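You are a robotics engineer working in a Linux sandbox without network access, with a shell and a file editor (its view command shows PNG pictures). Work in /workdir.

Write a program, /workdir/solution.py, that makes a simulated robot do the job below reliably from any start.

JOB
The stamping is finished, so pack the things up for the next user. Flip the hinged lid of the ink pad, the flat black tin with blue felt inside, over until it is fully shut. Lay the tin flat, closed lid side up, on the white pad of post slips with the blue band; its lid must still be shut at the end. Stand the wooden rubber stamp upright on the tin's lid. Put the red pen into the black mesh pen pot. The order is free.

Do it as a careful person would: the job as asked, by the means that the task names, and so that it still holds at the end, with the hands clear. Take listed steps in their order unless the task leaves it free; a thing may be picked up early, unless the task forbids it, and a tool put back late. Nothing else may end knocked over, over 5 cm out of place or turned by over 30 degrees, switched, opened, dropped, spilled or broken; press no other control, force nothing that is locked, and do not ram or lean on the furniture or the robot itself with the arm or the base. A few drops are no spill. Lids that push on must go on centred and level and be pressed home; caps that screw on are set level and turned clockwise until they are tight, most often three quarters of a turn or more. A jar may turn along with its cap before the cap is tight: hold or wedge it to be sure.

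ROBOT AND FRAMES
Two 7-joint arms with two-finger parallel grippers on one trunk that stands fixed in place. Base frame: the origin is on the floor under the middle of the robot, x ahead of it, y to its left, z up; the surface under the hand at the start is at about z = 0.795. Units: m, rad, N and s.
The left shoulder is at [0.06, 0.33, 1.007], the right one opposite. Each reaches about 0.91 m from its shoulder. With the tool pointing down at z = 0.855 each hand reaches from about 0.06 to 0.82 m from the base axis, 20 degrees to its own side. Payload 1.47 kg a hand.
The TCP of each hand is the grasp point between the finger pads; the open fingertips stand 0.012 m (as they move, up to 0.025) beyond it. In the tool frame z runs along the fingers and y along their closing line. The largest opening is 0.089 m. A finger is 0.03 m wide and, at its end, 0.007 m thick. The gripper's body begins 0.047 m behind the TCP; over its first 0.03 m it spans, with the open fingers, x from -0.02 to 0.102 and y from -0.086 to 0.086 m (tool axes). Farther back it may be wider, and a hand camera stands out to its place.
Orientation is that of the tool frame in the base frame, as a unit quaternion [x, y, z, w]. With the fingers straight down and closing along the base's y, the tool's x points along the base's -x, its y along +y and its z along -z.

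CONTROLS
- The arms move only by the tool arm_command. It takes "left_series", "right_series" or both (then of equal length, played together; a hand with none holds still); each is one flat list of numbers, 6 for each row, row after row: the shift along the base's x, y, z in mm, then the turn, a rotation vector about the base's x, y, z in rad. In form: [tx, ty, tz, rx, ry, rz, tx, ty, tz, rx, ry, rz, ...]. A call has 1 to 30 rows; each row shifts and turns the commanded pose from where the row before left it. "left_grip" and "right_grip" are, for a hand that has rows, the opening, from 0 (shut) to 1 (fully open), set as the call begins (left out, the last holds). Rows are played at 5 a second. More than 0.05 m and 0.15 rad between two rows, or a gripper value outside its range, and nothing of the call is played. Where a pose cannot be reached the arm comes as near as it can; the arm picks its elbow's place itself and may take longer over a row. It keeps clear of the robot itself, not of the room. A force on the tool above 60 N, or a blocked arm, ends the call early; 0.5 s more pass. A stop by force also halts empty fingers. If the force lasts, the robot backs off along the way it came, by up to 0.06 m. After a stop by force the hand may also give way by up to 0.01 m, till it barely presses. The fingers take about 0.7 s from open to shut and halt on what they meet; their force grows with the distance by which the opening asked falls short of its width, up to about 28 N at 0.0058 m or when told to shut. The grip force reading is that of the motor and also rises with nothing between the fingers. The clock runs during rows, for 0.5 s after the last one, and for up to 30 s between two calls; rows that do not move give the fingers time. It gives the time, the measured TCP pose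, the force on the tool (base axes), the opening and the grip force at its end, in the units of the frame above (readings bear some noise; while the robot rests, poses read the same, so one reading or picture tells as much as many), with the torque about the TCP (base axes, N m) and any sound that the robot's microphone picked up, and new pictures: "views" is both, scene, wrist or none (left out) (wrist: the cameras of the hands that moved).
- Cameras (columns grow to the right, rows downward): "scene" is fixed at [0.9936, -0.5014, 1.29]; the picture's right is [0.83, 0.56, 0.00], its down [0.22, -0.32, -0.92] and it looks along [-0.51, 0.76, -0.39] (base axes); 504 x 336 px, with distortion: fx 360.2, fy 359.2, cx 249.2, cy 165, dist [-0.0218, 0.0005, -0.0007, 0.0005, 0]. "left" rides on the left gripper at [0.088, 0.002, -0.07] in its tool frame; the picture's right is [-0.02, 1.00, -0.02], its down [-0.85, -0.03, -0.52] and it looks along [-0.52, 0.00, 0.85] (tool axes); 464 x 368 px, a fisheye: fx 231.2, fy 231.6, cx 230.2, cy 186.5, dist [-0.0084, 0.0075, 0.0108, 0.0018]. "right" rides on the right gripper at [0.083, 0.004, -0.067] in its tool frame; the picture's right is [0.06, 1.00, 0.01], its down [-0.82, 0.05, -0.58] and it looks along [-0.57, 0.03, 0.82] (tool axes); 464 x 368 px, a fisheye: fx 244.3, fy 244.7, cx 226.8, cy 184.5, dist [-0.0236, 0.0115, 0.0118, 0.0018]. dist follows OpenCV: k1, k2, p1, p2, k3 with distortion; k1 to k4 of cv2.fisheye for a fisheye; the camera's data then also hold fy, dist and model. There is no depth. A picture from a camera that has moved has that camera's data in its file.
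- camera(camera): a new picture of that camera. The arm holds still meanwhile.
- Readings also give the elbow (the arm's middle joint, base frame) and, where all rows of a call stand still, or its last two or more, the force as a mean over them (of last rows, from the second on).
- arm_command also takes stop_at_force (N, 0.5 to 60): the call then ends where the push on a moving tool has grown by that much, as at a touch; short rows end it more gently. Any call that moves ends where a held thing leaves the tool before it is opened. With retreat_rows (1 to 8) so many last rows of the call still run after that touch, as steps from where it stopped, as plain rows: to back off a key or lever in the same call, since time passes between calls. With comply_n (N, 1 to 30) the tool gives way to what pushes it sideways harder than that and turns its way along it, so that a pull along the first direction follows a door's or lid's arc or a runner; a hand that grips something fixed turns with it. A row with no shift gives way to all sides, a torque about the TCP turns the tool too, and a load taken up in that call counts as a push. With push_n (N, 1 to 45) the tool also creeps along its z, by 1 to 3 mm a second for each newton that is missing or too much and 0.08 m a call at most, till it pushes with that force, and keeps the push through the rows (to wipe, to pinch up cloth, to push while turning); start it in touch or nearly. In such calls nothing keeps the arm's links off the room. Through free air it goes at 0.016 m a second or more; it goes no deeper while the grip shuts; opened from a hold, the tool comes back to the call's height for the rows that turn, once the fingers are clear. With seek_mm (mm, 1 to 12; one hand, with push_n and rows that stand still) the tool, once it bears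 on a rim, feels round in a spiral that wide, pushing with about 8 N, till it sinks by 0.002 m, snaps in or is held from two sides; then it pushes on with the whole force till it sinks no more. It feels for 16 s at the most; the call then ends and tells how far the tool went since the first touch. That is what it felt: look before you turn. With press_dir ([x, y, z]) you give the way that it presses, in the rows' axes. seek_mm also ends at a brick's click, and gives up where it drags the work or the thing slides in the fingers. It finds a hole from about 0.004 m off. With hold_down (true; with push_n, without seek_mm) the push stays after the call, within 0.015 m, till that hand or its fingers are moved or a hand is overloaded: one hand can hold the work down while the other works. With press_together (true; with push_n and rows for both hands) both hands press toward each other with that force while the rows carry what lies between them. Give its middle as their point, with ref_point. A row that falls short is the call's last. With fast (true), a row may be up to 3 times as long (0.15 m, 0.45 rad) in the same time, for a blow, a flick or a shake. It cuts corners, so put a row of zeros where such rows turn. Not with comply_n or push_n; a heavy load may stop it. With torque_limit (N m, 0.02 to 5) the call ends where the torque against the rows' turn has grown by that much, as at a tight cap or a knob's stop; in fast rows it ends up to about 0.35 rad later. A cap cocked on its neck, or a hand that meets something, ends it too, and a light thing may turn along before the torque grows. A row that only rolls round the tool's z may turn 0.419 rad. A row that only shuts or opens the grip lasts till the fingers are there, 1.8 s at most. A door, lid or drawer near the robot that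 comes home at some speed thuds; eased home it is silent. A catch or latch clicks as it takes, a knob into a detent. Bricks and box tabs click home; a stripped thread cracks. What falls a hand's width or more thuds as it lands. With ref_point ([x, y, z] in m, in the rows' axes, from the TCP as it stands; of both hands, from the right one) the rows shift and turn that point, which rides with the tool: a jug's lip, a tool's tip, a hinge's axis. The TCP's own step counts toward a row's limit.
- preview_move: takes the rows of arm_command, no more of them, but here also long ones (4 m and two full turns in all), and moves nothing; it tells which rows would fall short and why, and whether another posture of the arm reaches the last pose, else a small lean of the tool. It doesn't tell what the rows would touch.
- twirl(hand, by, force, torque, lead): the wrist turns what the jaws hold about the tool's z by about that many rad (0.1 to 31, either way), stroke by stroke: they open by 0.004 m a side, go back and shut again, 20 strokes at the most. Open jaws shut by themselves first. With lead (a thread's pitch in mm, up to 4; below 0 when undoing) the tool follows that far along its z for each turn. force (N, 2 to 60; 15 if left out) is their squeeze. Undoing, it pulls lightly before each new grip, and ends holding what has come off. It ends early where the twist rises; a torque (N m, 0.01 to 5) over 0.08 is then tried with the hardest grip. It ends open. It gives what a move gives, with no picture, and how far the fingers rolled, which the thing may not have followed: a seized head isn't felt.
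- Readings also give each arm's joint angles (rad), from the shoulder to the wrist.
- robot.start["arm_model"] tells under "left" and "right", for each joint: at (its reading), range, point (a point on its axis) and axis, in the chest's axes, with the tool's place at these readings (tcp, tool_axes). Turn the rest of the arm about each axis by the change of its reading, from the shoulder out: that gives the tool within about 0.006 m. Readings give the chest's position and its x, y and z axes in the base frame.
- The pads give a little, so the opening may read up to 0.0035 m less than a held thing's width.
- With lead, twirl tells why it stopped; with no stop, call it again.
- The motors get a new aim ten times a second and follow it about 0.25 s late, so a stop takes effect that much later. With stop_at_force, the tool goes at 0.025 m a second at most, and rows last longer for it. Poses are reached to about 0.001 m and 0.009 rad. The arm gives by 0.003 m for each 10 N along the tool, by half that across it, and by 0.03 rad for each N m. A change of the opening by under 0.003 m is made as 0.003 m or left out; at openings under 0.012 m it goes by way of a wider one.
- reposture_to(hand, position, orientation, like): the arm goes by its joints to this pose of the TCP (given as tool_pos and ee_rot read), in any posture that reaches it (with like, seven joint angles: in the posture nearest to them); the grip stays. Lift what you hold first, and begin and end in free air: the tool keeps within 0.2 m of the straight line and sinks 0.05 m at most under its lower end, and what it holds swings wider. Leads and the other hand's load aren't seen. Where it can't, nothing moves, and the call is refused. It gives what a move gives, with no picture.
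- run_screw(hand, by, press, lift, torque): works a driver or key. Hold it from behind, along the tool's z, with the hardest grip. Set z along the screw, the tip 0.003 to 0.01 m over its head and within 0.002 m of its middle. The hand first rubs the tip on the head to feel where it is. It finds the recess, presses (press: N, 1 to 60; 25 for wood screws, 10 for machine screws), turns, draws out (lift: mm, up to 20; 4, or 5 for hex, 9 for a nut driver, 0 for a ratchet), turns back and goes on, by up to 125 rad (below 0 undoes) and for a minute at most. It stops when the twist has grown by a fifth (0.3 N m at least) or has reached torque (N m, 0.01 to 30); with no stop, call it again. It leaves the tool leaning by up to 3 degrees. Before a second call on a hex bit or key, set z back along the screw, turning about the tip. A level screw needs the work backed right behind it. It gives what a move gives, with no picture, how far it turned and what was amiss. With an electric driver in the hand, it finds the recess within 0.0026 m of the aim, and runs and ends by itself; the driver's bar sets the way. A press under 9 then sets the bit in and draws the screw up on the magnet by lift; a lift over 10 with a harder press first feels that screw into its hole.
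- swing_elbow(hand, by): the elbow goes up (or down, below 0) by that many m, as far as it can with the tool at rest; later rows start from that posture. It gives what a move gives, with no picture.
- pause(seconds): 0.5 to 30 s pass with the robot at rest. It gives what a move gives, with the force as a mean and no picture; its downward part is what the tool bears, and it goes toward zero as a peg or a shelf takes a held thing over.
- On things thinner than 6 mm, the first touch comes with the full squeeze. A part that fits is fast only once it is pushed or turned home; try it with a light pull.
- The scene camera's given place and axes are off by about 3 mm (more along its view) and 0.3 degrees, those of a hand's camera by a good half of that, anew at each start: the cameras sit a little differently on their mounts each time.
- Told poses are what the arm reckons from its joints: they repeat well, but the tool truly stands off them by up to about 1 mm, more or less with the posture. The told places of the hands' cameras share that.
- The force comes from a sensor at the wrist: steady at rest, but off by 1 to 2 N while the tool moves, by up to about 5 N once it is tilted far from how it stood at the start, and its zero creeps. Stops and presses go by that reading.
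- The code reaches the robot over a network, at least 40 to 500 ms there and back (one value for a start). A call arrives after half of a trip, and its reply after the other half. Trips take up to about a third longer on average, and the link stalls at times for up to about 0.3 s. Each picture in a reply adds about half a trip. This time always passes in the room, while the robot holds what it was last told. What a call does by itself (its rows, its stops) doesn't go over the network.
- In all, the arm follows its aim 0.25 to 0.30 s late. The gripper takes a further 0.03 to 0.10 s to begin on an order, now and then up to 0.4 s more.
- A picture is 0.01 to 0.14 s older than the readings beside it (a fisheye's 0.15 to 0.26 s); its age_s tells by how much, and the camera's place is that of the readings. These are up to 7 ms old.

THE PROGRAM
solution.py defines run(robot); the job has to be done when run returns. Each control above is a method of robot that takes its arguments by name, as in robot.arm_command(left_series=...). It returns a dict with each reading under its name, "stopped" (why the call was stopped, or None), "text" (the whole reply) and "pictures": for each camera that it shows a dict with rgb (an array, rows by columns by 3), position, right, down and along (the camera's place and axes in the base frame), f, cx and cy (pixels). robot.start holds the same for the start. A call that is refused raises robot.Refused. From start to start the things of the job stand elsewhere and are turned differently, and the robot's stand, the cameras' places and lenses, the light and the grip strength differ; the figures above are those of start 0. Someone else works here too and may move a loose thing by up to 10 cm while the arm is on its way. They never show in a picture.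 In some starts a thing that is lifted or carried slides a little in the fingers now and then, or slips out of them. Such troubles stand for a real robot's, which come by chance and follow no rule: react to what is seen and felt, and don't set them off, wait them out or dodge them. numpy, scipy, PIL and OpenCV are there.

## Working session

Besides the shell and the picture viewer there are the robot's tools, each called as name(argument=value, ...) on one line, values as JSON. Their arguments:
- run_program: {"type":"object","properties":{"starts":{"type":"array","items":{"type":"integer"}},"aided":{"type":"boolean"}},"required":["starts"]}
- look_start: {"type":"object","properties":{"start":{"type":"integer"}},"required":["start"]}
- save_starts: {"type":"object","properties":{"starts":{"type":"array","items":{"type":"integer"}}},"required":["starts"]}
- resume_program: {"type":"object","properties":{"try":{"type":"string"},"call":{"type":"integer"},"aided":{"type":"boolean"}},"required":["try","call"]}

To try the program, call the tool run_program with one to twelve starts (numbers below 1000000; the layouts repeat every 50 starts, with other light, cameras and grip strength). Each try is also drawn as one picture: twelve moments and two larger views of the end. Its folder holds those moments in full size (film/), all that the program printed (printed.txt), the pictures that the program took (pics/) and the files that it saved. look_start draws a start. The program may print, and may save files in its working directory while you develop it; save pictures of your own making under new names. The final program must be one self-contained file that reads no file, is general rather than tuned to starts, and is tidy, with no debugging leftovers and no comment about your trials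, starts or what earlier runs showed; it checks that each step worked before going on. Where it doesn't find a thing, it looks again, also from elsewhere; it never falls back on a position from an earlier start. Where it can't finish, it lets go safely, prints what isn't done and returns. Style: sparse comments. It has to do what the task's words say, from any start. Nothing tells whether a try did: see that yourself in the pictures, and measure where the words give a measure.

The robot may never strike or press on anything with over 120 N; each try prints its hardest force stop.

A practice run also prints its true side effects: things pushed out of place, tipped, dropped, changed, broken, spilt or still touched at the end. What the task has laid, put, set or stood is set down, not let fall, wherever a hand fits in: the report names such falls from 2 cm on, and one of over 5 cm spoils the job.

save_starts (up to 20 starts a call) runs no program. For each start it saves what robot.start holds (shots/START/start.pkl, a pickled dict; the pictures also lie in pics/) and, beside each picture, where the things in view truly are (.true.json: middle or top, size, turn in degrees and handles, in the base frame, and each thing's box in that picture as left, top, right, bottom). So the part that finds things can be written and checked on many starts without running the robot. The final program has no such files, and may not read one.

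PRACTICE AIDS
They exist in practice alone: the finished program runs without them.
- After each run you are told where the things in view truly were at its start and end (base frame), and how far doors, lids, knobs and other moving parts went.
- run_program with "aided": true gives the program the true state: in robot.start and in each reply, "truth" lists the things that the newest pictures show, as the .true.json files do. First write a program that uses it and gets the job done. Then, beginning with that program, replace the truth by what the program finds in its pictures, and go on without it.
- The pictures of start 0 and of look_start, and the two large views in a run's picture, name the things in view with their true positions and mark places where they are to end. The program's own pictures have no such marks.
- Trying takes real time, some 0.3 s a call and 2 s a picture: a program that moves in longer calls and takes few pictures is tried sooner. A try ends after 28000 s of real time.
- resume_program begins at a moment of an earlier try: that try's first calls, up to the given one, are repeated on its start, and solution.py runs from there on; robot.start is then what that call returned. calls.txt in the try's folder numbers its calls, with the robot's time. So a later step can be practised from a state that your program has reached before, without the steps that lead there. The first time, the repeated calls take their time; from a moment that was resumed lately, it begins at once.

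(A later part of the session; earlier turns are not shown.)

View /workdir/view/a.png

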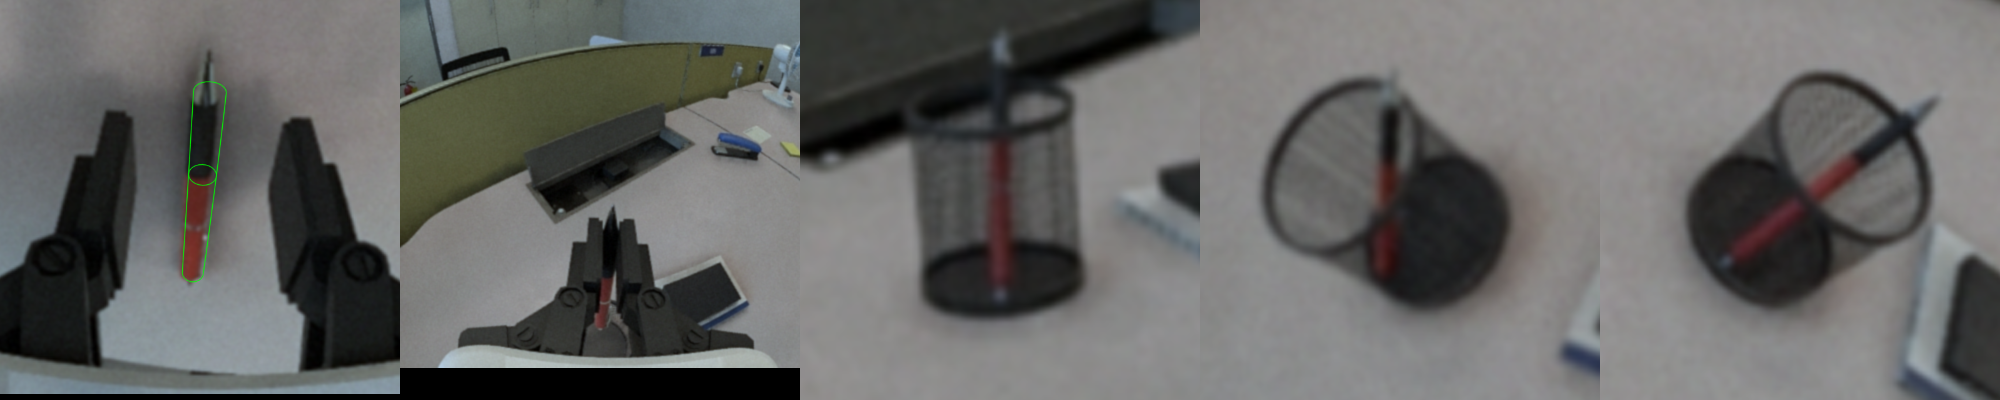

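```bash
cd /workdir; ls dev runs; wc -l dev/*.py; cat dev/build.sh; cat dev/p0_base.py dev/p1_things.py
```

```text
dev:
build.sh
dbg.py
ed.py
lib.py
mont.py
p0_base.py
p1_things.py
p2_view.py
p3_find.py
p4_robot.py
p5_desk.py
p6_plan.py
p7_job.py
t1.py
t2.py
t3.py
t4.py
t5.py
t6.py
tab.py
x1.py
x2.py
x3.py
x_common.py

runs:
003_start0
004_start0
004_start1
005_start17
006_start1
   53 dev/dbg.py
    6 dev/ed.py
   67 dev/lib.py
   17 dev/mont.py
  104 dev/p0_base.py
  180 dev/p1_things.py
  165 dev/p2_view.py
  235 dev/p3_find.py
  136 dev/p4_robot.py
  122 dev/p5_desk.py
  222 dev/p6_plan.py
  307 dev/p7_job.py
   17 dev/t1.py
    9 dev/t2.py
   18 dev/t3.py
   21 dev/t4.py
    7 dev/t5.py
   13 dev/t6.py
   12 dev/tab.py
   55 dev/x1.py
   58 dev/x2.py
   22 dev/x3.py
   45 dev/x_common.py
 1891 total
cd /workdir; cat dev/p[0-9]_*.py > solution.py; [ "$1" = final ] || cat dev/dbg.py >> solution.py; python3 -c "import ast;ast.parse(open('solution.py').read())"; wc -l solution.py
import copy
from dataclasses import dataclass, replace
from itertools import product

import cv2
import numpy as np
from scipy.spatial.transform import Rotation

UP = np.array([0.0, 0.0, 1.0])
TOOL_DOWN = np.diag([1.0, -1.0, -1.0])
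TWO_WAYS = np.array([0.0, np.pi])
ALL_ROUND = np.arange(24) * np.pi / 12
STRAIGHT_ELBOW = 0.5


def unit(v):
    v = np.asarray(v, float)
    return v / np.maximum(np.linalg.norm(v, axis=-1, keepdims=True), 1e-12)


def wrap(angle, period=2 * np.pi):
    return (angle + period / 2) % period - period / 2


def rot(vector):
    return Rotation.from_rotvec(vector).as_matrix()


def rotvec(matrix):
    return Rotation.from_matrix(matrix).as_rotvec()


def angle_between(frame, other):
    return np.linalg.norm(rotvec(frame @ other.T))


def heading(angle):
    return np.array([np.cos(angle), np.sin(angle), 0.0])


def tool_frame(yaw, pitch=0.0):
    """Fingers down, the camera towards yaw; pitch swings the fingertips that way too."""
    return rot(UP * yaw) @ rot([0.0, -pitch, 0.0]) @ TOOL_DOWN


def split_frame(frame):
    """A tool frame as a lean (rotation vector) applied after a yaw."""
    axis = np.cross(-UP, frame[:, 2])
    lean = unit(axis) * np.arctan2(np.linalg.norm(axis), -frame[2, 2])
    x = rot(-lean) @ frame[:, 0]
    return lean, np.arctan2(x[1], x[0])


class Chain:
    """Kinematics of one arm, for many postures at once."""

    def __init__(self, start, side):
        model = start["arm_model"][side]
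        origin, axes = np.array(start["chest position"]), np.array(start["chest axes"])
        self.zero = np.array(model["at"])
        self.low, self.high = np.array(model["range"]).T
        self.low[3] = STRAIGHT_ELBOW
        self.points = np.array(model["point"]) @ axes + origin
        self.axes = unit(np.array(model["axis"]) @ axes)
        self.tcp = np.array(model["tcp"]) @ axes + origin
        self.frame = (np.array(model["tool_axes"]) @ axes).T
        self.shoulder = self.points[0]
        self.sense = np.sign(self.axes[0, 2])

    def forward(self, q):
        turn = np.tile(np.eye(3), (len(q), 1, 1))
        shift = np.zeros((len(q), 3))
        points, axes = [], []
        for i in range(7):
            point = turn @ self.points[i] + shift
            points.append(point)
            axes.append(turn @ self.axes[i])
            turn = turn @ rot(np.outer(q[:, i] - self.zero[i], self.axes[i]))
            shift = point - turn @ self.points[i]
        return turn @ self.tcp + shift, turn @ self.frame, np.stack(points, 1), np.stack(axes, 1)

    def bearing(self, position):
        offset = position - self.shoulder
        return np.arctan2(offset[..., 1], offset[..., 0])

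    def roll(self, position, frame):
        return wrap(split_frame(frame)[1] - self.bearing(position))

    def inverse(self, positions, frames):
        """Elbow-up postures, and which of them reach their pose."""
        q = np.tile([0.0, 0.4, 0.0, 1.4, 0.0, 0.8, 0.0], (len(positions), 1))
        q[:, 0] = self.sense * self.bearing(positions)
        q[:, 6] = [-self.sense * self.roll(p, f) for p, f in zip(positions, frames)]
        for step in range(45):
            tcp, frame, points, axes = self.forward(q)
            error = np.hstack([positions - tcp, 0.25 * rotvec(frames @ frame.transpose(0, 2, 1))])
            jac = np.concatenate([np.cross(axes, tcp[:, None] - points), 0.25 * axes], 2).transpose(0, 2, 1)
            drift = -q * [0, 0, 0.3, 0, 0.05, 0, 0] * (step < 35)
            rest = error - np.einsum("nij,nj->ni", jac, drift)
            gain = np.linalg.solve(jac @ jac.transpose(0, 2, 1) + 1e-4 * np.eye(6), rest[..., None])
            change = drift + (jac.transpose(0, 2, 1) @ gain)[..., 0]
            change /= np.maximum(1.0, np.abs(change).max(1, keepdims=True) / 0.3)
            q = np.clip(q + change, self.low + 0.08, self.high - 0.08)
        return q, np.linalg.norm(error, axis=1) < 0.001


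def ball_points(count):
    z = np.linspace(-1, 1, count)
    angle = np.arange(count) * np.pi * (3 - np.sqrt(5))
    return np.c_[np.sqrt(1 - z * z) * np.cos(angle), np.sqrt(1 - z * z) * np.sin(angle), z]


BOX = np.array([[x, y, z] for x in (-1, 1) for y in (-1, 1) for z in (-1, 1)], float)
DRUM = np.array([[np.cos(a), np.sin(a), z] for a in np.arange(24) * np.pi / 12 for z in (-1, 1)])
ROD = DRUM[:, ::-1]
PEAR = np.vstack([ball_points(120), DRUM[::4] * [0.5, 0.5, 1.55]])

USUAL_SIZE = {
    "tin": (0.110, 0.072, 0.014),
    "pad": (0.148, 0.105, 0.009),
    "stamp": (0.062, 0.032, 0.078),
    "pen": (0.142, 0.0105, 0.0105),
    "pot": (0.080, 0.080, 0.098),
}
HINGE = np.array([0.0, 0.5, 0.56])
KNOB = np.array([0.0, 0.0, 0.795])
# Colour, shape, middle and half extents, as fractions of the thing's size, from the middle of its foot.
PARTS = {
    "tin": [("dark", BOX, (0, 0, 0.28), (0.5, 0.5, 0.28)),
            ("blue", BOX, (0, 0, 0.56), (0.46, 0.44, 0.0)),
            ("dark", BOX, (0, 0, 0.78), (0.5, 0.5, 0.22))],
    "pad": [("white", BOX, (0, -0.04, 1.0), (0.5, 0.46, 0.0)),
            ("band", BOX, (0, 0.46, 0.55), (0.5, 0.04, 0.45))],
    "stamp": [("wood", BOX, (0, 0, 0.17), (0.48, 0.42, 0.095)),
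              ("wood", DRUM, (0, 0, 0.42), (0.125, 0.24, 0.15)),
              ("wood", PEAR, KNOB, (0.245, 0.475, 0.195))],
    "pen": [("red", ROD, (-0.16, 0, 0.5), (0.27, 0.5, 0.5)),
            ("dark", ROD, (0.25, 0, 0.5), (0.14, 0.5, 0.5))],
    "pot": [("mesh", DRUM, (0, 0, 0.5), (0.5, 0.5, 0.5)),
            ("dark", DRUM, (0, 0, 0.03), (0.49, 0.49, 0.03))],
}


@dataclass
class Thing:
    kind: str
    position: np.ndarray
    frame: np.ndarray
    size: np.ndarray
    lid: float = 0.0
    score: float = 0.0

    def at(self, fractions):
        return self.position + (np.asarray(fractions) * self.size) @ self.frame.T

    @property
    def middle(self):
        return self.at([0, 0, 0.5])

    @property
    def yaw(self):
        return np.arctan2(self.frame[1, 0], self.frame[0, 0])

    @property
    def upright(self):
        return self.frame[2, 2] > 0.95

    def local(self, points):
        return (points - self.position) @ self.frame

    def on_lid(self, fractions):
        arm = (np.asarray(fractions) - HINGE) * self.size
        return self.at(HINGE) + arm @ (self.frame @ rot([-self.lid, 0, 0])).T

    def parts(self):
        """Colour and corner points of each convex part."""
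        out = []
        for index, (colour, shape, middle, half) in enumerate(PARTS[self.kind]):
            place = self.on_lid if (self.kind, index) == ("tin", 2) else self.at
            out.append((colour, place(shape * half + middle)))
        return out

    def corners(self):
        if self.kind == "stamp":
            return np.vstack([self.at(BOX * [0.5, 0.5, 0.15] + [0, 0, 0.15]), self.parts()[2][1][::6]])
        box = self.at(BOX * 0.5 + UP * 0.5)
        return np.vstack([box, self.parts()[2][1]]) if self.kind == "tin" else box

    def distance(self, points):
        """How far points lie outside the thing."""
        local = self.local(points)
        if self.kind == "pot":
            wall = np.abs(np.linalg.norm(local[..., :2], axis=-1) - self.size[0] / 2 + 0.002) - 0.002
            return np.hypot(np.maximum(wall, 0), np.maximum(local[..., 2] - self.size[2], 0))
        gap = box_distance(local - UP * self.size[2] / 2, self.size / 2)
        if self.kind == "tin":
            lid = (points - self.on_lid([0, 0, 0.78])) @ self.frame @ rot([-self.lid, 0, 0])
            gap = np.minimum(gap, box_distance(lid, self.size * [0.5, 0.5, 0.22]))
        return gap

    def covers(self, point, margin=0.0):
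        return bool((np.abs(self.local(point)[:2]) < self.size[:2] / 2 + margin).all())

    def resting(self, spot, frame, height):
        """The same thing turned to frame, its middle over spot, its lowest point at height."""
        thing = replace(self, frame=frame)
        shift = np.r_[spot[:2] - thing.middle[:2], height - thing.corners()[:, 2].min()]
        return replace(thing, position=thing.position + shift)


def box_distance(local, half):
    outside = np.abs(local) - half
    return np.linalg.norm(np.maximum(outside, 0), axis=-1) + np.minimum(outside.max(-1), 0)


def placed(thing, position, frame):
    """A thing that is given in some frame, seen from outside that frame."""
    return replace(thing, position=position + frame @ thing.position, frame=frame @ thing.frame)


def seen_from(thing, position, frame):
    return placed(thing, -frame.T @ position, frame.T)


def tool_pose(load, thing):
    """Where the tool is when its load lies like thing."""
    frame = thing.frame @ load.frame.T
    return thing.position - frame @ load.position, frame


def moved_by(thing, other):
    return np.linalg.norm(replace(thing, size=other.size).corners() - other.corners(), axis=1).max()


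def usual(kind):
    return Thing(kind, np.zeros(3), np.eye(3), np.array(USUAL_SIZE[kind]))


def fingertip(opening):
    """How far the fingertips stand beyond the TCP: they swing on links as they shut."""
    return np.sqrt(0.055 ** 2 - (opening / 2 - 0.009) ** 2) - 0.030


def finger_spheres(opening):
    tip, inner = fingertip(opening), opening / 2
    one = [(x, inner + 0.0035, tip - back, 0.005)
           for x in (-0.011, -0.004, 0.004, 0.011) for back in (0.004, 0.011, 0.018)]
    one += [(x, inner + 0.007, tip - back, 0.009) for x in (-0.009, 0.0, 0.009) for back in (0.026, 0.036)]
    return np.vstack([one, np.array(one) * [1, -1, 1, 1]])


def palm_spheres(opening):
    tip, inner = fingertip(opening), opening / 2
    one = [(x, y, z, 0.013) for x in (-0.008, 0.008)
           for y, z in ((inner + 0.012, tip - 0.047), (inner + 0.028, tip - 0.061), (inner / 2 + 0.05, -0.072),
                        (inner / 2 + 0.016, tip / 2 - 0.061))]
    one += [(0.0, y, -0.070, 0.024) for y in (0.01, 0.032)]
    one += [(0.0, 0.018, z, 0.039) for z in (-0.09, -0.115, -0.14)]
    return np.vstack([one, np.array(one) * [1, -1, 1, 1]])


def hand_spheres(opening):
    """Middles and radii, in the tool frame, of spheres that cover the hand; the fingers come first."""
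    camera = [(0.092, 0, -0.080, 0.028), (0.062, 0, -0.118, 0.018)]
    wrist = [(0, 0, z, 0.048) for z in (-0.17, -0.21, -0.25)]
    return np.vstack([finger_spheres(opening), palm_spheres(opening), camera, wrist])


FINGER_SPHERES = len(finger_spheres(0.0))


def arm_spheres(joints):
    """Spheres along the upper arm, forearm and wrist, for joint points of many postures."""
    out = []
    for a, b, count, radius in ((1, 2, 4, 0.065), (3, 5, 7, 0.062)):
        for share in np.linspace(1, 0, count, endpoint=a != 1):
            middle = joints[:, a] + share * (joints[:, b] - joints[:, a])
            out.append(np.c_[middle, np.full(len(joints), radius)])
    return np.stack(out, 1)


def place_spheres(spheres, positions, frames):
    middles = np.einsum("nij,sj->nsi", frames, spheres[:, :3]) + positions[:, None]
    return np.concatenate([middles, np.broadcast_to(spheres[:, 3:], middles.shape[:2] + (1,))], 2)
```

```bash
cd /workdir; cat dev/p2_view.py dev/p3_find.py
```

```text
def ramp(value, low, high):
    return np.clip((value - low) / (high - low), 0.0, 1.0)


def grid(xs, ys, z):
    x, y = np.meshgrid(xs, ys, indexing="ij")
    return np.stack([x, y, np.full_like(x, z)], -1)


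def hull_order(flat):
    return cv2.convexHull((flat * 1000).astype(np.float32), returnPoints=False)[:, 0]


def hull_of(flat):
    return flat[hull_order(flat)]


def side_normals(hull):
    return unit((np.roll(hull, -1, 0) - hull)[:, ::-1] * [1, -1])


def outside_hull(points, hull):
    normals = side_normals(hull)
    return (points @ normals.T - (hull * normals).sum(1)).max(-1)


def border_mix(hull, spacing):
    """Evenly spaced points round a hull, as weights on its corners, and the side that each lies on."""
    lengths = np.linalg.norm(np.roll(hull, -1, 0) - hull, axis=1)
    ends = np.cumsum(lengths)
    along = np.arange(min(spacing, ends[-1]) / 2, ends[-1], spacing)
    side = np.searchsorted(ends, along)
    share = ((ends[side] - along) / lengths[side])[:, None]
    corners = np.eye(len(hull))
    return share * corners[side] + (1 - share) * np.roll(corners, -1, 0)[side], side


def border_points(hull, spacing):
    return border_mix(hull, spacing)[0] @ hull


# Weights on red, green and blue that rise on entering a part of that colour.
CONTRAST = {
    "dark": (-0.5, -0.5, 0.0),
    "mesh": (-0.6, -0.6, 0.0),
    "band": (-0.8, -0.4, 0.3),
    "white": (0.7, 0.7, 0.7),
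    "wood": (1.0, 0.0, -1.2),
    "red": (0.9, -1.0, -0.2),
}


def likeness(colour, rgb):
    """From 0 to 1, for colours given relative to the desk's."""
    r, g, b = np.moveaxis(np.log(rgb + 0.05) - np.log(1.05), -1, 0)
    if colour == "dark":
        return ramp(-np.maximum(r, g), 0.25, 0.65)
    if colour == "mesh":
        return ramp(-np.maximum(r, b), 0.1, 0.35)
    if colour == "blue":
        return ramp(b - (2 * r + g) / 3, 0.2, 0.5) * ramp(b, -1.6, -1.2)
    if colour == "band":
        return ramp(b - r, 0.0, 0.15) * ramp(-r, 0.05, 0.25) * ramp(b, -1.1, -0.8)
    if colour == "white":
        return ramp(np.minimum(r, b), -0.02, 0.2)
    if colour == "wood":
        return ramp(r - b, 0.18, 0.38) * ramp(r - g, 0.06, 0.16) * ramp(g - b, 0.02, 0.12)
    return ramp(r - g, 0.14, 0.34) * ramp(r - 2 * g + b, 0.1, 0.28)


class View:
    """A picture with its camera, its colours taken relative to the desk's, and the robot masked out."""

    def __init__(self, picture, spheres, desk):
        self.position = np.array(picture["position"], float)
        self.axes = np.array([picture["right"], picture["down"], picture["along"]], float)
        self.focal = np.array([picture["f"], picture.get("fy", picture["f"])])
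        self.centre = np.array([picture["cx"], picture["cy"]])
        self.fisheye = picture.get("model") == "fisheye"
        self.lens = np.r_[picture.get("dist", []), np.zeros(5)]
        rgb = cv2.GaussianBlur(np.asarray(picture["rgb"], np.float32), (0, 0), 0.6)
        self.image = np.dstack([rgb, self.open_pixels(rgb, spheres)])
        self.image[..., :3] /= self.desk_colour(desk)

    def open_pixels(self, rgb, spheres):
        mask = np.ones(rgb.shape[:2], np.uint8)
        if self.fisheye:
            rows, columns = np.indices(mask.shape)
            rim = np.hypot(columns - self.centre[0], rows - self.centre[1]) > 0.9 * self.focal[0]
            mask[cv2.dilate((rim & (rgb.max(2) < 6)).astype(np.uint8), np.ones((9, 9))) > 0] = 0
        for sphere in spheres:
            ray = sphere[:3] - self.position
            if ray @ self.axes[2] > 0 and np.linalg.norm(ray) > sphere[3] + 0.004:
                spread = np.tan(np.arcsin((sphere[3] + 0.002) / np.linalg.norm(ray)))
                circle = self.position + unit(ray) + spread * DRUM[::2, :2] @ self.across(sphere[:3])
                cv2.fillPoly(mask, [np.clip(self.project(circle), -3000, 3000).round().astype(np.int32)], 0)
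        return mask.astype(np.float32)

    def desk_colour(self, desk):
        points = grid(np.arange(0.3, 0.9, 0.01), np.arange(-0.8, 0.6, 0.01), desk).reshape(-1, 3)
        rgb, seen = self.sample(points)
        if seen.sum() < 30:
            return np.maximum(np.median(self.image[..., :3], (0, 1)), 1)
        rgb, points = rgb[seen], points[seen]
        weight = np.linalg.norm(points - self.position, axis=1) ** -2
        weight *= np.exp(-((points[:, 0] - 0.65) / 0.25) ** 2 - ((points[:, 1] + 0.1) / 0.5) ** 2)
        weight *= rgb.sum(1) >= 0.6 * np.percentile(rgb.sum(1), 70)
        return np.maximum([np.quantile(c, 0.5, weights=weight, method="inverted_cdf") for c in rgb.T], 1)

    def without(self, things):
        """This view with the given things masked out too."""
        view = copy.copy(self)
        mask = self.image[..., 3].copy()
        for thing in things:
            for _, points in thing.parts():
                flat = self.flatten(points, thing.middle)
                grown = flat[:, None] + DRUM[::6, :2] * (0.002 + self.mount_error(thing.middle))
                border = border_points(hull_of(grown.reshape(-1, 2)), 0.004)
                pixels = self.project(thing.middle + border @ self.across(thing.middle))
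                cv2.fillPoly(mask, [np.clip(pixels, -3000, 3000).round().astype(np.int32)], 0)
        view.image = np.dstack([self.image[..., :3], mask])
        return view

    def project(self, points):
        local = (points - self.position) @ self.axes.T
        k = self.lens
        if self.fisheye:
            off = np.maximum(np.hypot(local[..., 0], local[..., 1]), 1e-9)
            angle = np.minimum(np.arctan2(off, local[..., 2]), 1.45)
            a2 = angle * angle
            bent = angle * (1 + a2 * (k[0] + a2 * (k[1] + a2 * (k[2] + a2 * k[3]))))
            flat = local[..., :2] * (np.maximum(bent, 0.85 * angle) / off)[..., None]
        else:
            x, y = np.moveaxis(local[..., :2] / np.maximum(local[..., 2:], 1e-3), -1, 0)
            r2 = np.minimum(x * x + y * y, 1.2)
            gain = 1 + r2 * (k[0] + r2 * (k[1] + r2 * k[4]))
            flat = np.stack([x * gain + 2 * k[2] * x * y + k[3] * (r2 + 2 * x * x),
                             y * gain + 2 * k[3] * x * y + k[2] * (r2 + 2 * y * y)], -1)
        return flat * self.focal + self.centre

    def sample(self, points):
        """The colour at each point, and whether the picture shows it."""
        pixels = np.clip(self.project(points), -9, 9999).astype(np.float32)
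        values = cv2.remap(self.image, pixels.reshape(len(pixels), -1, 2), None, cv2.INTER_LINEAR)
        values = values.reshape(points.shape[:-1] + (4,))
        return values[..., :3], values[..., 3] > 0.99

    def across(self, point):
        """Two axes square to the line of sight to point."""
        ray = unit(point - self.position)
        first = unit(self.axes[0] - ray * (self.axes[0] @ ray))
        return np.array([first, np.cross(ray, first)])

    def flatten(self, points, middle):
        """Points as seen on the plane through middle that faces the camera."""
        sight, rays = middle - self.position, points - self.position
        return rays @ self.across(middle).T * (sight @ sight / np.maximum(rays @ sight, 1e-4))[:, None]

    def pixel_size(self, point):
        return np.linalg.norm(point - self.position) / self.focal[0]

    def mount_error(self, point):
        return (0.003 + 0.005 * np.linalg.norm(point - self.position)) * (0.55 if self.fisheye else 1.0)


def spread(shift=0.02, rise=0.001, tilt=0.0, yaw=0.3, scale=0.08, shape=0.03, lid=0.3):
    """How far a fit may stray from its first guess, for each thing that it may alter."""
    return np.array([shift, shift, rise, tilt, tilt, yaw, scale, shape, shape, shape, lid])


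def altered(thing, change):
    size = thing.size * np.exp(change[6] + change[7:10])
    if thing.kind == "pot":
        size[1] = size[0]
    return replace(thing, position=thing.position + change[:3], frame=rot(change[3:6]) @ thing.frame,
                   size=size, lid=thing.lid + change[10] * (thing.lid > 0.2))


def outline(thing, view, middle):
    """Points of the thing's outline, as weights on its corners, with their normals and contrasts."""
    parts = [(colour, view.flatten(points, middle)) for colour, points in thing.parts()]
    orders = [hull_order(flat) for _, flat in parts]
    starts = np.cumsum([0] + [len(flat) for _, flat in parts])
    pixel = view.pixel_size(middle)
    mixes, normals, contrasts = [], [], []
    for index, (colour, flat) in enumerate(parts):
        if colour == "blue":
            continue
        hull = flat[orders[index]]
        weights, side = border_mix(hull, max(0.003, 1.5 * pixel))
        keep = np.ones(len(side), bool)
        for other, (other_colour, other_flat) in enumerate(parts):
            if other != index and (other_colour == colour or colour == "band"):
                keep &= outside_hull(weights @ hull, other_flat[orders[other]]) > pixel
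        mix = np.zeros((keep.sum(), starts[-1]))
        mix[:, starts[index] + orders[index]] = weights[keep]
        mixes.append(mix)
        normals.append(side_normals(hull)[side[keep]])
        contrasts.append(np.tile(CONTRAST[colour], (keep.sum(), 1)))
    return np.vstack(mixes), np.vstack(normals), np.vstack(contrasts)


def find_edges(view, middle, points, normals, contrasts, reach):
    """For outline points: how far out the picture's edge lies, how clear it is, and whether it is in sight."""
    pixel = view.pixel_size(middle)
    step = max(pixel / 2, 0.0003)
    count = int(max(reach, 2.5 * pixel) / step)
    offsets = np.arange(-count - 3, count + 4) * step
    flat = points[:, None] + offsets[:, None] * normals[:, None]
    rgb, seen = view.sample(middle + flat @ view.across(middle))
    profile = np.einsum("ntc,nc->nt", np.minimum(rgb, 1.8), contrasts)
    response = (profile[:, :-6] - profile[:, 6:]) * (seen[:, :-6] & seen[:, 6:])
    offsets = offsets[3:-3]
    peaks = response * (response >= np.roll(response, 1, 1)) * (response >= np.roll(response, -1, 1))
    best = (peaks * np.exp(-0.7 * (offsets / offsets[-1]) ** 2))[:, 1:-1].argmax(1) + 1
    rows = np.arange(len(best))
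    before, peak, after = (response[rows, best + k] for k in (-1, 0, 1))
    fine = np.clip((after - before) / np.maximum(4 * peak - 2 * before - 2 * after, 1e-6), -0.5, 0.5)
    in_sight = seen[:, count:count + 7].all(1)
    return offsets[best] + fine * step, ramp(peaks[rows, best], 0.05, 0.14) * in_sight, in_sight


def paint(thing, view, middle, cell, half):
    """Masks of the thing's colours on a grid that faces the camera."""
    labels = np.zeros((2 * half + 1, 2 * half + 1), np.uint8)
    colours = list(dict.fromkeys(part[0] for part in PARTS[thing.kind]))
    for colour, points in thing.parts():
        hull = hull_of(view.flatten(points, middle)) / cell + half
        cv2.fillConvexPoly(labels, (hull * 16).round().astype(np.int32), colours.index(colour) + 1, shift=4)
    return {colour: (labels == index + 1).astype(np.uint8) for index, colour in enumerate(colours)}


def patch(view, middle, cell, half, offset=0.0):
    steps = np.arange(-half, half + 1) * cell
    return view.sample(middle + (np.stack(np.meshgrid(steps, steps), -1) + offset) @ view.across(middle))


def view_weight(view, point):
    return 0.002 / (view.pixel_size(point) + 0.001)


def colour_match(thing, views, offsets):
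    """How well the least convincing of the thing's colours shows where it should."""
    cell, half = 0.0015, int(thing.size.max() / 0.0015)
    totals = {}
    for view, offset in zip(views, offsets):
        rgb, seen = patch(view, thing.middle, cell, half, offset)
        for colour, mask in paint(thing, view, thing.middle, cell, half).items():
            inside = rgb[(cv2.erode(mask, np.ones((3, 3))) > 0) & seen]
            if colour == "white":
                inside = inside * 1.2
            sums = np.array([likeness(colour, inside).sum(), len(inside)])
            totals[colour] = totals.get(colour, [7.0, 10.0]) + view_weight(view, thing.middle) ** 2 * sums
    return min(good / count for good, count in totals.values())


def fit(guess, views, freedom, reach=0.012):
    """Pulls the guess's outline onto the edges in the pictures; the result's score tells how well it fits."""
    middle, count = guess.middle, len(freedom)
    views = [view for view in views if patch(view, middle, guess.size.max() / 10, 5)[1].mean() > 0.08]
    if not views:
        return replace(guess, score=0.0)
    errors = np.array([view.mount_error(middle) for view in views])
    state = np.zeros(count + 2 * len(views))
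    for share in (1.0, 1.0, 0.7, 0.5, 0.35, 0.25, 0.25):
        thing = altered(guess, state[:count] * freedom)
        nudged = [altered(guess, (state[:count] + 0.01 * nudge) * freedom) for nudge in np.eye(count)]
        corners = [np.vstack([points for _, points in each.parts()]) for each in [thing] + nudged]
        offsets = state[count:].reshape(-1, 2) * errors[:, None]
        matrix, pull = np.eye(len(state)), -state
        agreed, sighted, coverage = 0.0, 1e-6, 0.0
        for index, view in enumerate(views):
            mix, normals, contrasts = outline(thing, view, middle)
            points = np.array([mix @ view.flatten(each, middle) for each in corners]) + offsets[index]
            gap, clear, in_sight = find_edges(view, middle, points[0], normals, contrasts,
                                              share * (reach + errors[index]))
            jac = np.zeros((len(gap), len(state)))
            jac[:, :count] = ((points[1:] - points[0]) * normals).sum(2).T / 0.01
            jac[:, count + 2 * index:count + 2 * index + 2] = normals * errors[index]
            noise = 0.0007 + 0.6 * view.pixel_size(middle)
            weight = clear / (1 + (gap / max(noise, 0.5 * share * reach)) ** 2) ** 2 / noise ** 2
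            matrix += jac.T @ (jac * weight[:, None])
            pull += jac.T @ (gap * weight)
            agreed += view_weight(view, middle) * (clear * ramp(-np.abs(gap), -2 * noise, -noise)).mean()
            sighted += view_weight(view, middle) * in_sight.mean()
            coverage += in_sight.mean()
        state += np.linalg.solve(matrix, pull)
    thing = altered(guess, state[:count] * freedom)
    likely = ramp(-np.abs(state[2:]).max(), -7.0, -3.5)
    colour = ramp(colour_match(thing, views, offsets), 0.1, 0.6)
    return replace(thing, score=float(agreed / sighted * colour * likely * ramp(coverage, 0.1, 0.3)))


def match(shapes, views, spot, radius):
    """The few of these shapes that best match the pictures when slid about near spot, in their places."""
    cell, kind = 0.003, shapes[0].kind
    middle = spot + UP * np.mean([shape.middle[2] for shape in shapes])
    half = int(max(np.linalg.norm(shape.corners() + spot - middle, axis=1).max() for shape in shapes) / cell) + 7
    slide = int(radius / cell)
    steps = np.arange(-slide, slide + 1) * cell
    shifts = grid(steps, steps, 0.0).reshape(-1, 3)
    shifts = shifts[np.linalg.norm(shifts, axis=1) <= slide * cell]
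    scores = np.zeros((len(shapes), len(shifts)))
    for view in views:
        rgb, seen = patch(view, middle, cell, half + slide)
        if seen.mean() < 0.1:
            continue
        if kind == "pad":
            rgb = rgb / np.clip(np.median(rgb[seen], 0), 0.8, 1.25)
        maps = {part[0]: ((likeness(part[0], rgb) - 0.5) * seen).astype(np.float32) for part in PARTS[kind]}
        columns, rows = (shifts @ view.across(middle).T / cell + slide).round().astype(int).T
        for index, shape in enumerate(shapes):
            masks = paint(replace(shape, position=shape.position + spot), view, middle, cell, half)
            for colour, mask in masks.items():
                if colour == "mesh" or (kind, colour) == ("tin", "dark"):
                    mask = sum(masks.values())
                ring = cv2.dilate(mask, np.ones((7, 7))) - mask
                if mask.sum() > 4:
                    kernel = (mask / mask.sum() - ring / ring.sum()).astype(np.float32)
                    response = cv2.matchTemplate(maps[colour], kernel, cv2.TM_CCORR)[rows, columns]
                    scores[index] += view_weight(view, middle) * min(1, mask.sum() / 100) * (response - 0.25)
    best = np.argsort(-scores.max(1))[:3]
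    return [replace(shapes[i], position=shapes[i].position + spot + shifts[scores[i].argmax()], score=scores[i].max())
            for i in best]


AREA_X, AREA_Y = np.arange(0.1, 1.06, 0.005), np.arange(-0.95, 0.85, 0.005)
# Colours that give a thing away, each with its height and the radius of its blob.
BLOBS = {
    "tin": [("dark", 0.01, 0.035), ("blue", 0.01, 0.03)],
    "pad": [("white", 0.009, 0.045), ("band", 0.009, 0.06)],
    "stamp": [("wood", 0.02, 0.015), ("wood", 0.06, 0.015)],
    "pen": [("red", 0.005, 0.015)],
    "pot": [("dark", 0.005, 0.03), ("mesh", 0.07, 0.03)],
}


def blob_spots(kind, views, desk, count, near=None):
    response = 0.0
    for colour, height, radius in BLOBS[kind]:
        points = grid(AREA_X, AREA_Y, desk + height)
        total, weights = 0.0, 0.2
        for view in views:
            rgb, seen = view.sample(points)
            weight = seen / np.linalg.norm(points - view.position, axis=-1)
            total, weights = total + weight * likeness(colour, rgb), weights + weight
        inner, outer = (cv2.GaussianBlur(total / weights, (0, 0), k * radius / 0.005) for k in (0.6, 1.5))
        response = response + inner - outer
    if near is not None:
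        response = response * (np.linalg.norm(points[..., :2] - near[:2], axis=-1) < 0.16)
    spots = []
    while len(spots) < count and response.max() > 0.015:
        spots.append(points.reshape(-1, 3)[response.argmax()] * [1, 1, 0])
        response[np.linalg.norm(points[..., :2] - spots[-1][:2], axis=-1) < 0.07] = 0
    return spots


def desk_height(views):
    """The height of the plane on which the pictures agree best."""
    def agreement(height):
        points = grid(AREA_X[30:-20], AREA_Y[30:-40], height)
        details = []
        for view in views:
            rgb, seen = view.sample(points)
            shade = np.log(rgb + 0.2)
            shade = np.dstack([shade[..., 1], 3 * (shade[..., 0] - shade[..., 2])])
            detail = cv2.GaussianBlur(shade, (0, 0), 1.0) - cv2.GaussianBlur(shade, (0, 0), 3.0)
            details.append(np.tanh(4 * detail) * cv2.erode(seen.astype(np.uint8), np.ones((9, 9)))[..., None])
        return (sum(details) ** 2).sum() - sum((detail ** 2).sum() for detail in details)

    rough = max(np.arange(0.58, 0.93, 0.01), key=agreement)
    return max(rough + np.arange(-0.008, 0.009, 0.002), key=agreement)


def turned(thing, count):
    return [thing.resting(np.zeros(3), rot(UP * yaw) @ thing.frame, 0.0)
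            for yaw in np.arange(count) * 2 * np.pi / count]


def resting_shapes(thing):
    """The ways in which a thing may rest on a level surface."""
    thing = replace(thing, frame=np.eye(3))
    if thing.kind == "tin":
        return [shape for lid in (0.0, 1.25, 1.6, 2.1, 3.1) for shape in turned(replace(thing, lid=lid), 24)]
    if thing.kind == "stamp":
        frames = (np.eye(3), rot([np.pi / 2, 0, 0]), rot([0, np.pi / 2 + 0.33, 0]))
        return [shape for frame in frames for shape in turned(replace(thing, frame=frame), 20)][10:]
    return turned(thing, {"pad": 36, "pen": 48, "pot": 1}[thing.kind])


def search(model, views, spots, support, freedom):
    """The best fit of the model near any of the spots; support gives the height of what lies at a spot."""
    shapes = resting_shapes(model)
    radius = 0.03 if model.kind in ("stamp", "pot") else 0.055
    guesses = [guess for spot in spots for guess in match(shapes, views, spot + UP * support(spot), radius)]
    guesses = sorted(guesses, key=lambda guess: -guess.score)[:6]
    fits = [fit(guess.resting(guess.middle, guess.frame, support(guess.middle)), views, freedom) for guess in guesses]
    return max(fits, key=lambda thing: thing.score, default=replace(model, score=0.0))
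```

```bash
cd /workdir; cat dev/p4_robot.py dev/p5_desk.py
```

```text
FULL_OPENING = 0.089
FINGER_HALF_WIDTH = 0.015


class Setback(Exception):
    """A step didn't work out; look again before going on."""


class Hand:
    def __init__(self, rig, side):
        self.rig, self.side = rig, side
        self.chain = Chain(rig.robot.start, side)
        self.outward = np.sign(self.chain.shoulder[1])
        self.position, self.frame = self.measured()
        self.load = None

    def reading(self, name):
        return self.rig.readings[f"{self.side}_{name}"]

    def measured(self):
        return np.array(self.reading("tool_pos")), Rotation.from_quat(self.reading("ee_rot")).as_matrix()

    @property
    def opening(self):
        return self.reading("gripper_width")

    def held(self):
        return placed(self.load, self.position, self.frame)

    def spheres(self):
        position, frame = self.measured()
        joints = self.chain.forward(np.array([self.reading("joint angles")]))[2]
        return np.vstack([place_spheres(hand_spheres(self.opening), position[None], frame[None])[0],
                          arm_spheres(joints)[0]])

    def play(self, poses, opening=None, **options):
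        """Goes through the poses, one a row; tells why it stopped short, if it did."""
        if opening is not None:
            options[f"{self.side}_grip"] = min(opening / FULL_OPENING, 1.0)
        for first in range(0, len(poses), 30):
            series = []
            aim = self.position, self.frame
            for position, frame in poses[first:first + 30]:
                series += np.r_[(position - aim[0]) * 1000, rotvec(frame @ aim[1].T)].tolist()
                aim = position, frame
            stopped = self.rig.call("arm_command", **{f"{self.side}_series": series}, **options)["stopped"]
            position, frame = self.measured()
            miss = np.linalg.norm(position - aim[0]) + 0.1 * angle_between(frame, aim[1])
            self.position, self.frame = (position, frame) if stopped or miss > 0.01 else aim
            if self.load is not None and (self.opening < 0.4 * self.load.size[1] or "left the tool" in str(stopped)):
                raise Setback(f"the {self.load.kind} slipped out of the fingers")
            if stopped or miss > 0.01:
                return stopped or "it fell short"
        return None

    def line(self, position, frame=None, step=0.02):
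        frame = self.frame if frame is None else frame
        return subdivided([(self.position, self.frame), (position, frame)], step)

    def move(self, poses, opening=None):
        stopped = self.play(poses, opening)
        if stopped:
            raise Setback(f"the {self.side} hand was held up: {stopped}")

    def rise(self, by, step=0.02):
        self.move(self.line(self.position + UP * by, step=step))

    def feel(self, position, force, step):
        """Goes towards position; tells whether it met something on the way."""
        stopped = self.play(self.line(position, step=step), stop_at_force=force)
        if stopped and "force" not in stopped:
            raise Setback(f"the {self.side} hand was held up: {stopped}")
        return bool(stopped)

    def touch(self, position, margin):
        """Comes down gently to a touch expected at position; gives how much higher it came, or None."""
        if self.position[2] > position[2] + margin + 0.002:
            self.feel(position + UP * margin, 4.0, 0.004)
        for _ in range(4):
            before = self.position[2]
            if not self.feel(position - UP * margin, 3.0, 0.0012):
                return None
            if before - self.position[2] < 0.001:
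                break
        return self.position[2] - position[2]

    def grip(self, opening):
        self.play([(self.position, self.frame)], opening)

    def reposture(self, position, frame):
        posture = self.chain.inverse(position[None], frame[None])[0][0]
        self.rig.call("reposture_to", hand=self.side, position=position.tolist(),
                      orientation=Rotation.from_matrix(frame).as_quat().tolist(), like=posture.tolist())
        self.position, self.frame = self.measured()


class Rig:
    """The robot with its two hands, its latest readings and what it has heard."""

    def __init__(self, robot):
        self.robot, self.readings, self.heard = robot, robot.start, ""
        self.hands = [Hand(self, "right"), Hand(self, "left")]

    def call(self, control, **arguments):
        try:
            self.readings = getattr(self.robot, control)(**arguments)
        except self.robot.Refused as refusal:
            raise Setback(f"{control} was refused: {refusal}") from refusal
        self.heard += str(self.readings.get("heard", ""))
        return self.readings

    def other(self, hand):
        return self.hands[1 - self.hands.index(hand)]

    def views(self, desk):
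        spheres = np.vstack([hand.spheres() for hand in self.hands])
        loads = [hand.held() for hand in self.hands if hand.load is not None]
        return [View(picture, spheres, desk).without(loads) for picture in self.readings["pictures"].values()]

    def look(self, hands, desk, scene=False):
        self.call("arm_command", views="both" if scene else "wrist",
                  **{f"{hand.side}_series": [0.0] * 6 for hand in hands})
        return self.views(desk)


def subdivided(poses, step):
    """Rows along the poses that are no longer than step and turn as gently."""
    rows = []
    for (start, start_frame), (end, end_frame) in zip(poses, poses[1:]):
        turn = rotvec(end_frame @ start_frame.T)
        count = max(np.ceil(np.linalg.norm(end - start) / step), np.ceil(np.linalg.norm(turn) / 0.13), 1)
        rows += [(start + share * (end - start), rot(share * turn) @ start_frame)
                 for share in np.arange(1, count + 1) / count]
    return rows


SURE, LIKELY = 0.72, 0.45


def lookup(chart, points):
    """Values of a chart of the desk under the points."""
    rows = np.clip(((points[..., 0] - AREA_X[0]) / 0.005).round().astype(int), 0, len(AREA_X) - 1)
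    columns = np.clip(((points[..., 1] - AREA_Y[0]) / 0.005).round().astype(int), 0, len(AREA_Y) - 1)
    return chart[rows, columns]


def depth_inside(mask):
    inside, outside = (cv2.distanceTransform(part.astype(np.uint8), cv2.DIST_L2, 5) for part in (mask, ~mask))
    return (inside - outside) * 0.005


class Desk:
    """What is known of the desk and of the things on it."""

    def __init__(self, height):
        self.height = height
        self.height_error = 0.008
        self.things = {}
        self.bare = np.zeros((len(AREA_X), len(AREA_Y)), bool)
        self.room = None

    def support(self, kind, spot):
        """The height of what would bear a thing of this kind at spot."""
        below = {"tin": ["pad"], "stamp": ["pad", "tin"], "pen": ["pad", "tin"]}.get(kind, [])
        tops = [thing.at(UP)[2] for thing in map(self.things.get, below) if thing and thing.covers(spot)]
        return max(tops, default=self.height)

    def find(self, kind, views, anywhere=False, shift=0.01):
        """Looks for a thing where it was, then round about or anywhere."""
        known = self.things.get(kind)
        best, spots = usual(kind), []
        freedom = spread(rise=self.height_error)
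        if known:
            riders = [thing for thing in self.things.values()
                      if thing.middle[2] > known.at(UP)[2] and known.covers(thing.middle, 0.03)]
            views = [view.without(riders) for view in views]
            best = fit(known, views, spread(shift, self.height_error, yaw=0.1, scale=0.025, shape=0.012))
            freedom = spread(rise=self.height_error, scale=0.025, shape=0.012)
            spots = [known.middle * [1, 1, 0]]
        if best.score < SURE:
            spots += blob_spots(kind, views, self.height, 4 if anywhere else 2, None if anywhere else known.middle)
            found = search(known or best, views, spots, lambda spot: self.support(kind, spot), freedom)
            if found.score > best.score + 0.05:
                best = found
        if known and kind == "tin" and best.lid < 0.2 and abs(wrap(best.yaw - known.yaw)) > np.pi / 2:
            best = replace(best, frame=rot(UP * np.pi) @ best.frame)
        return best

    def follow(self, kind, views, shift=0.01):
        """Brings a thing's place up to date; gives how far it had moved."""
        thing = self.find(kind, views, shift=shift)
        if thing.score < LIKELY:
            raise Setback(f"the {kind} can't be made out where it was")
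        moved = moved_by(thing, self.things[kind])
        self.things[kind] = thing
        return moved

    def pen_in_pot(self, views):
        """The pen as it leans in the pot, if red shows there."""
        pot, pen = self.things["pot"], self.things.get("pen") or usual("pen")
        tall = replace(pot, size=pot.size * [1.2, 1.2, 1.35])
        areas = []
        for view in views:
            rgb, seen = patch(view, tall.middle, 0.002, 60)
            inside = sum(paint(tall, view, tall.middle, 0.002, 60).values()) > 0
            if seen[inside].mean() > 0.7:
                areas.append(likeness("red", rgb[inside & seen]).sum() * 0.002 ** 2)
        if not areas or np.median(areas) < 4e-5:
            return None
        return replace(pen.resting(pot.middle, rot([0, np.pi / 2, 0]), pot.position[2]), score=LIKELY)

    def survey(self, views):
        """Brings every thing up to date; gives the kinds that weren't found."""
        missing = ["stamp", "tin", "pad", "pot", "pen"]
        for _ in range(2):
            before = len(missing)
            for kind in list(missing):
                thing = self.find(kind, views, anywhere=True, shift=0.004)
                if kind == "pen" and thing.score < SURE and "pot" in self.things:
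                    thing = self.pen_in_pot(views) or thing
                if thing.score >= LIKELY:
                    self.things[kind] = thing
                    missing.remove(kind)
            if len(missing) == before:
                break
        return missing

    def set_height(self, height, error):
        for kind, thing in self.things.items():
            self.things[kind] = thing.resting(thing.middle, thing.frame, height)
        self.height, self.height_error = height, error

    def chart(self, views, shoulders):
        """Notes where the desk is bare, and how much room a hand has to whatever else stands about."""
        points = grid(AREA_X, AREA_Y, self.height)
        for view in views:
            rgb, seen = view.sample(points)
            shade = cv2.GaussianBlur(np.log(rgb + 0.01), (0, 0), 1.0)
            ripple = cv2.morphologyEx(shade, cv2.MORPH_GRADIENT, np.ones((3, 3))).max(2)
            tint = np.abs(shade[..., 0] - shade[..., 2])
            plain = seen & (ripple < 0.08) & (tint < 0.2) & (np.abs(shade[..., 1]) < 0.35)
            _, labels, stats, _ = cv2.connectedComponentsWithStats(plain.astype(np.uint8), connectivity=4)
            if len(stats) > 1:
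                self.bare |= labels == 1 + stats[1:, cv2.CC_STAT_AREA].argmax()
        corners = np.array([thing.middle for thing in self.things.values()] + shoulders)[:, :2]
        self.room = depth_inside(self.bare | (outside_hull(points[..., :2], hull_of(corners)) < 0.09))

    def free_spots(self, radius, but=None):
        """Spots among the things where the desk is bare all round."""
        points = grid(AREA_X[::6], AREA_Y[::6], self.height).reshape(-1, 3)
        corners = np.array([thing.middle for thing in self.things.values()])[:, :2]
        free = lookup(depth_inside(self.bare), points) > radius
        free &= outside_hull(points[:, :2], hull_of((corners[:, None] + DRUM[::6, :2] * 0.12).reshape(-1, 2))) < 0
        for kind, thing in self.things.items():
            free &= (kind == but) | (thing.distance(points) > radius + 0.03)
        return points[free]
```

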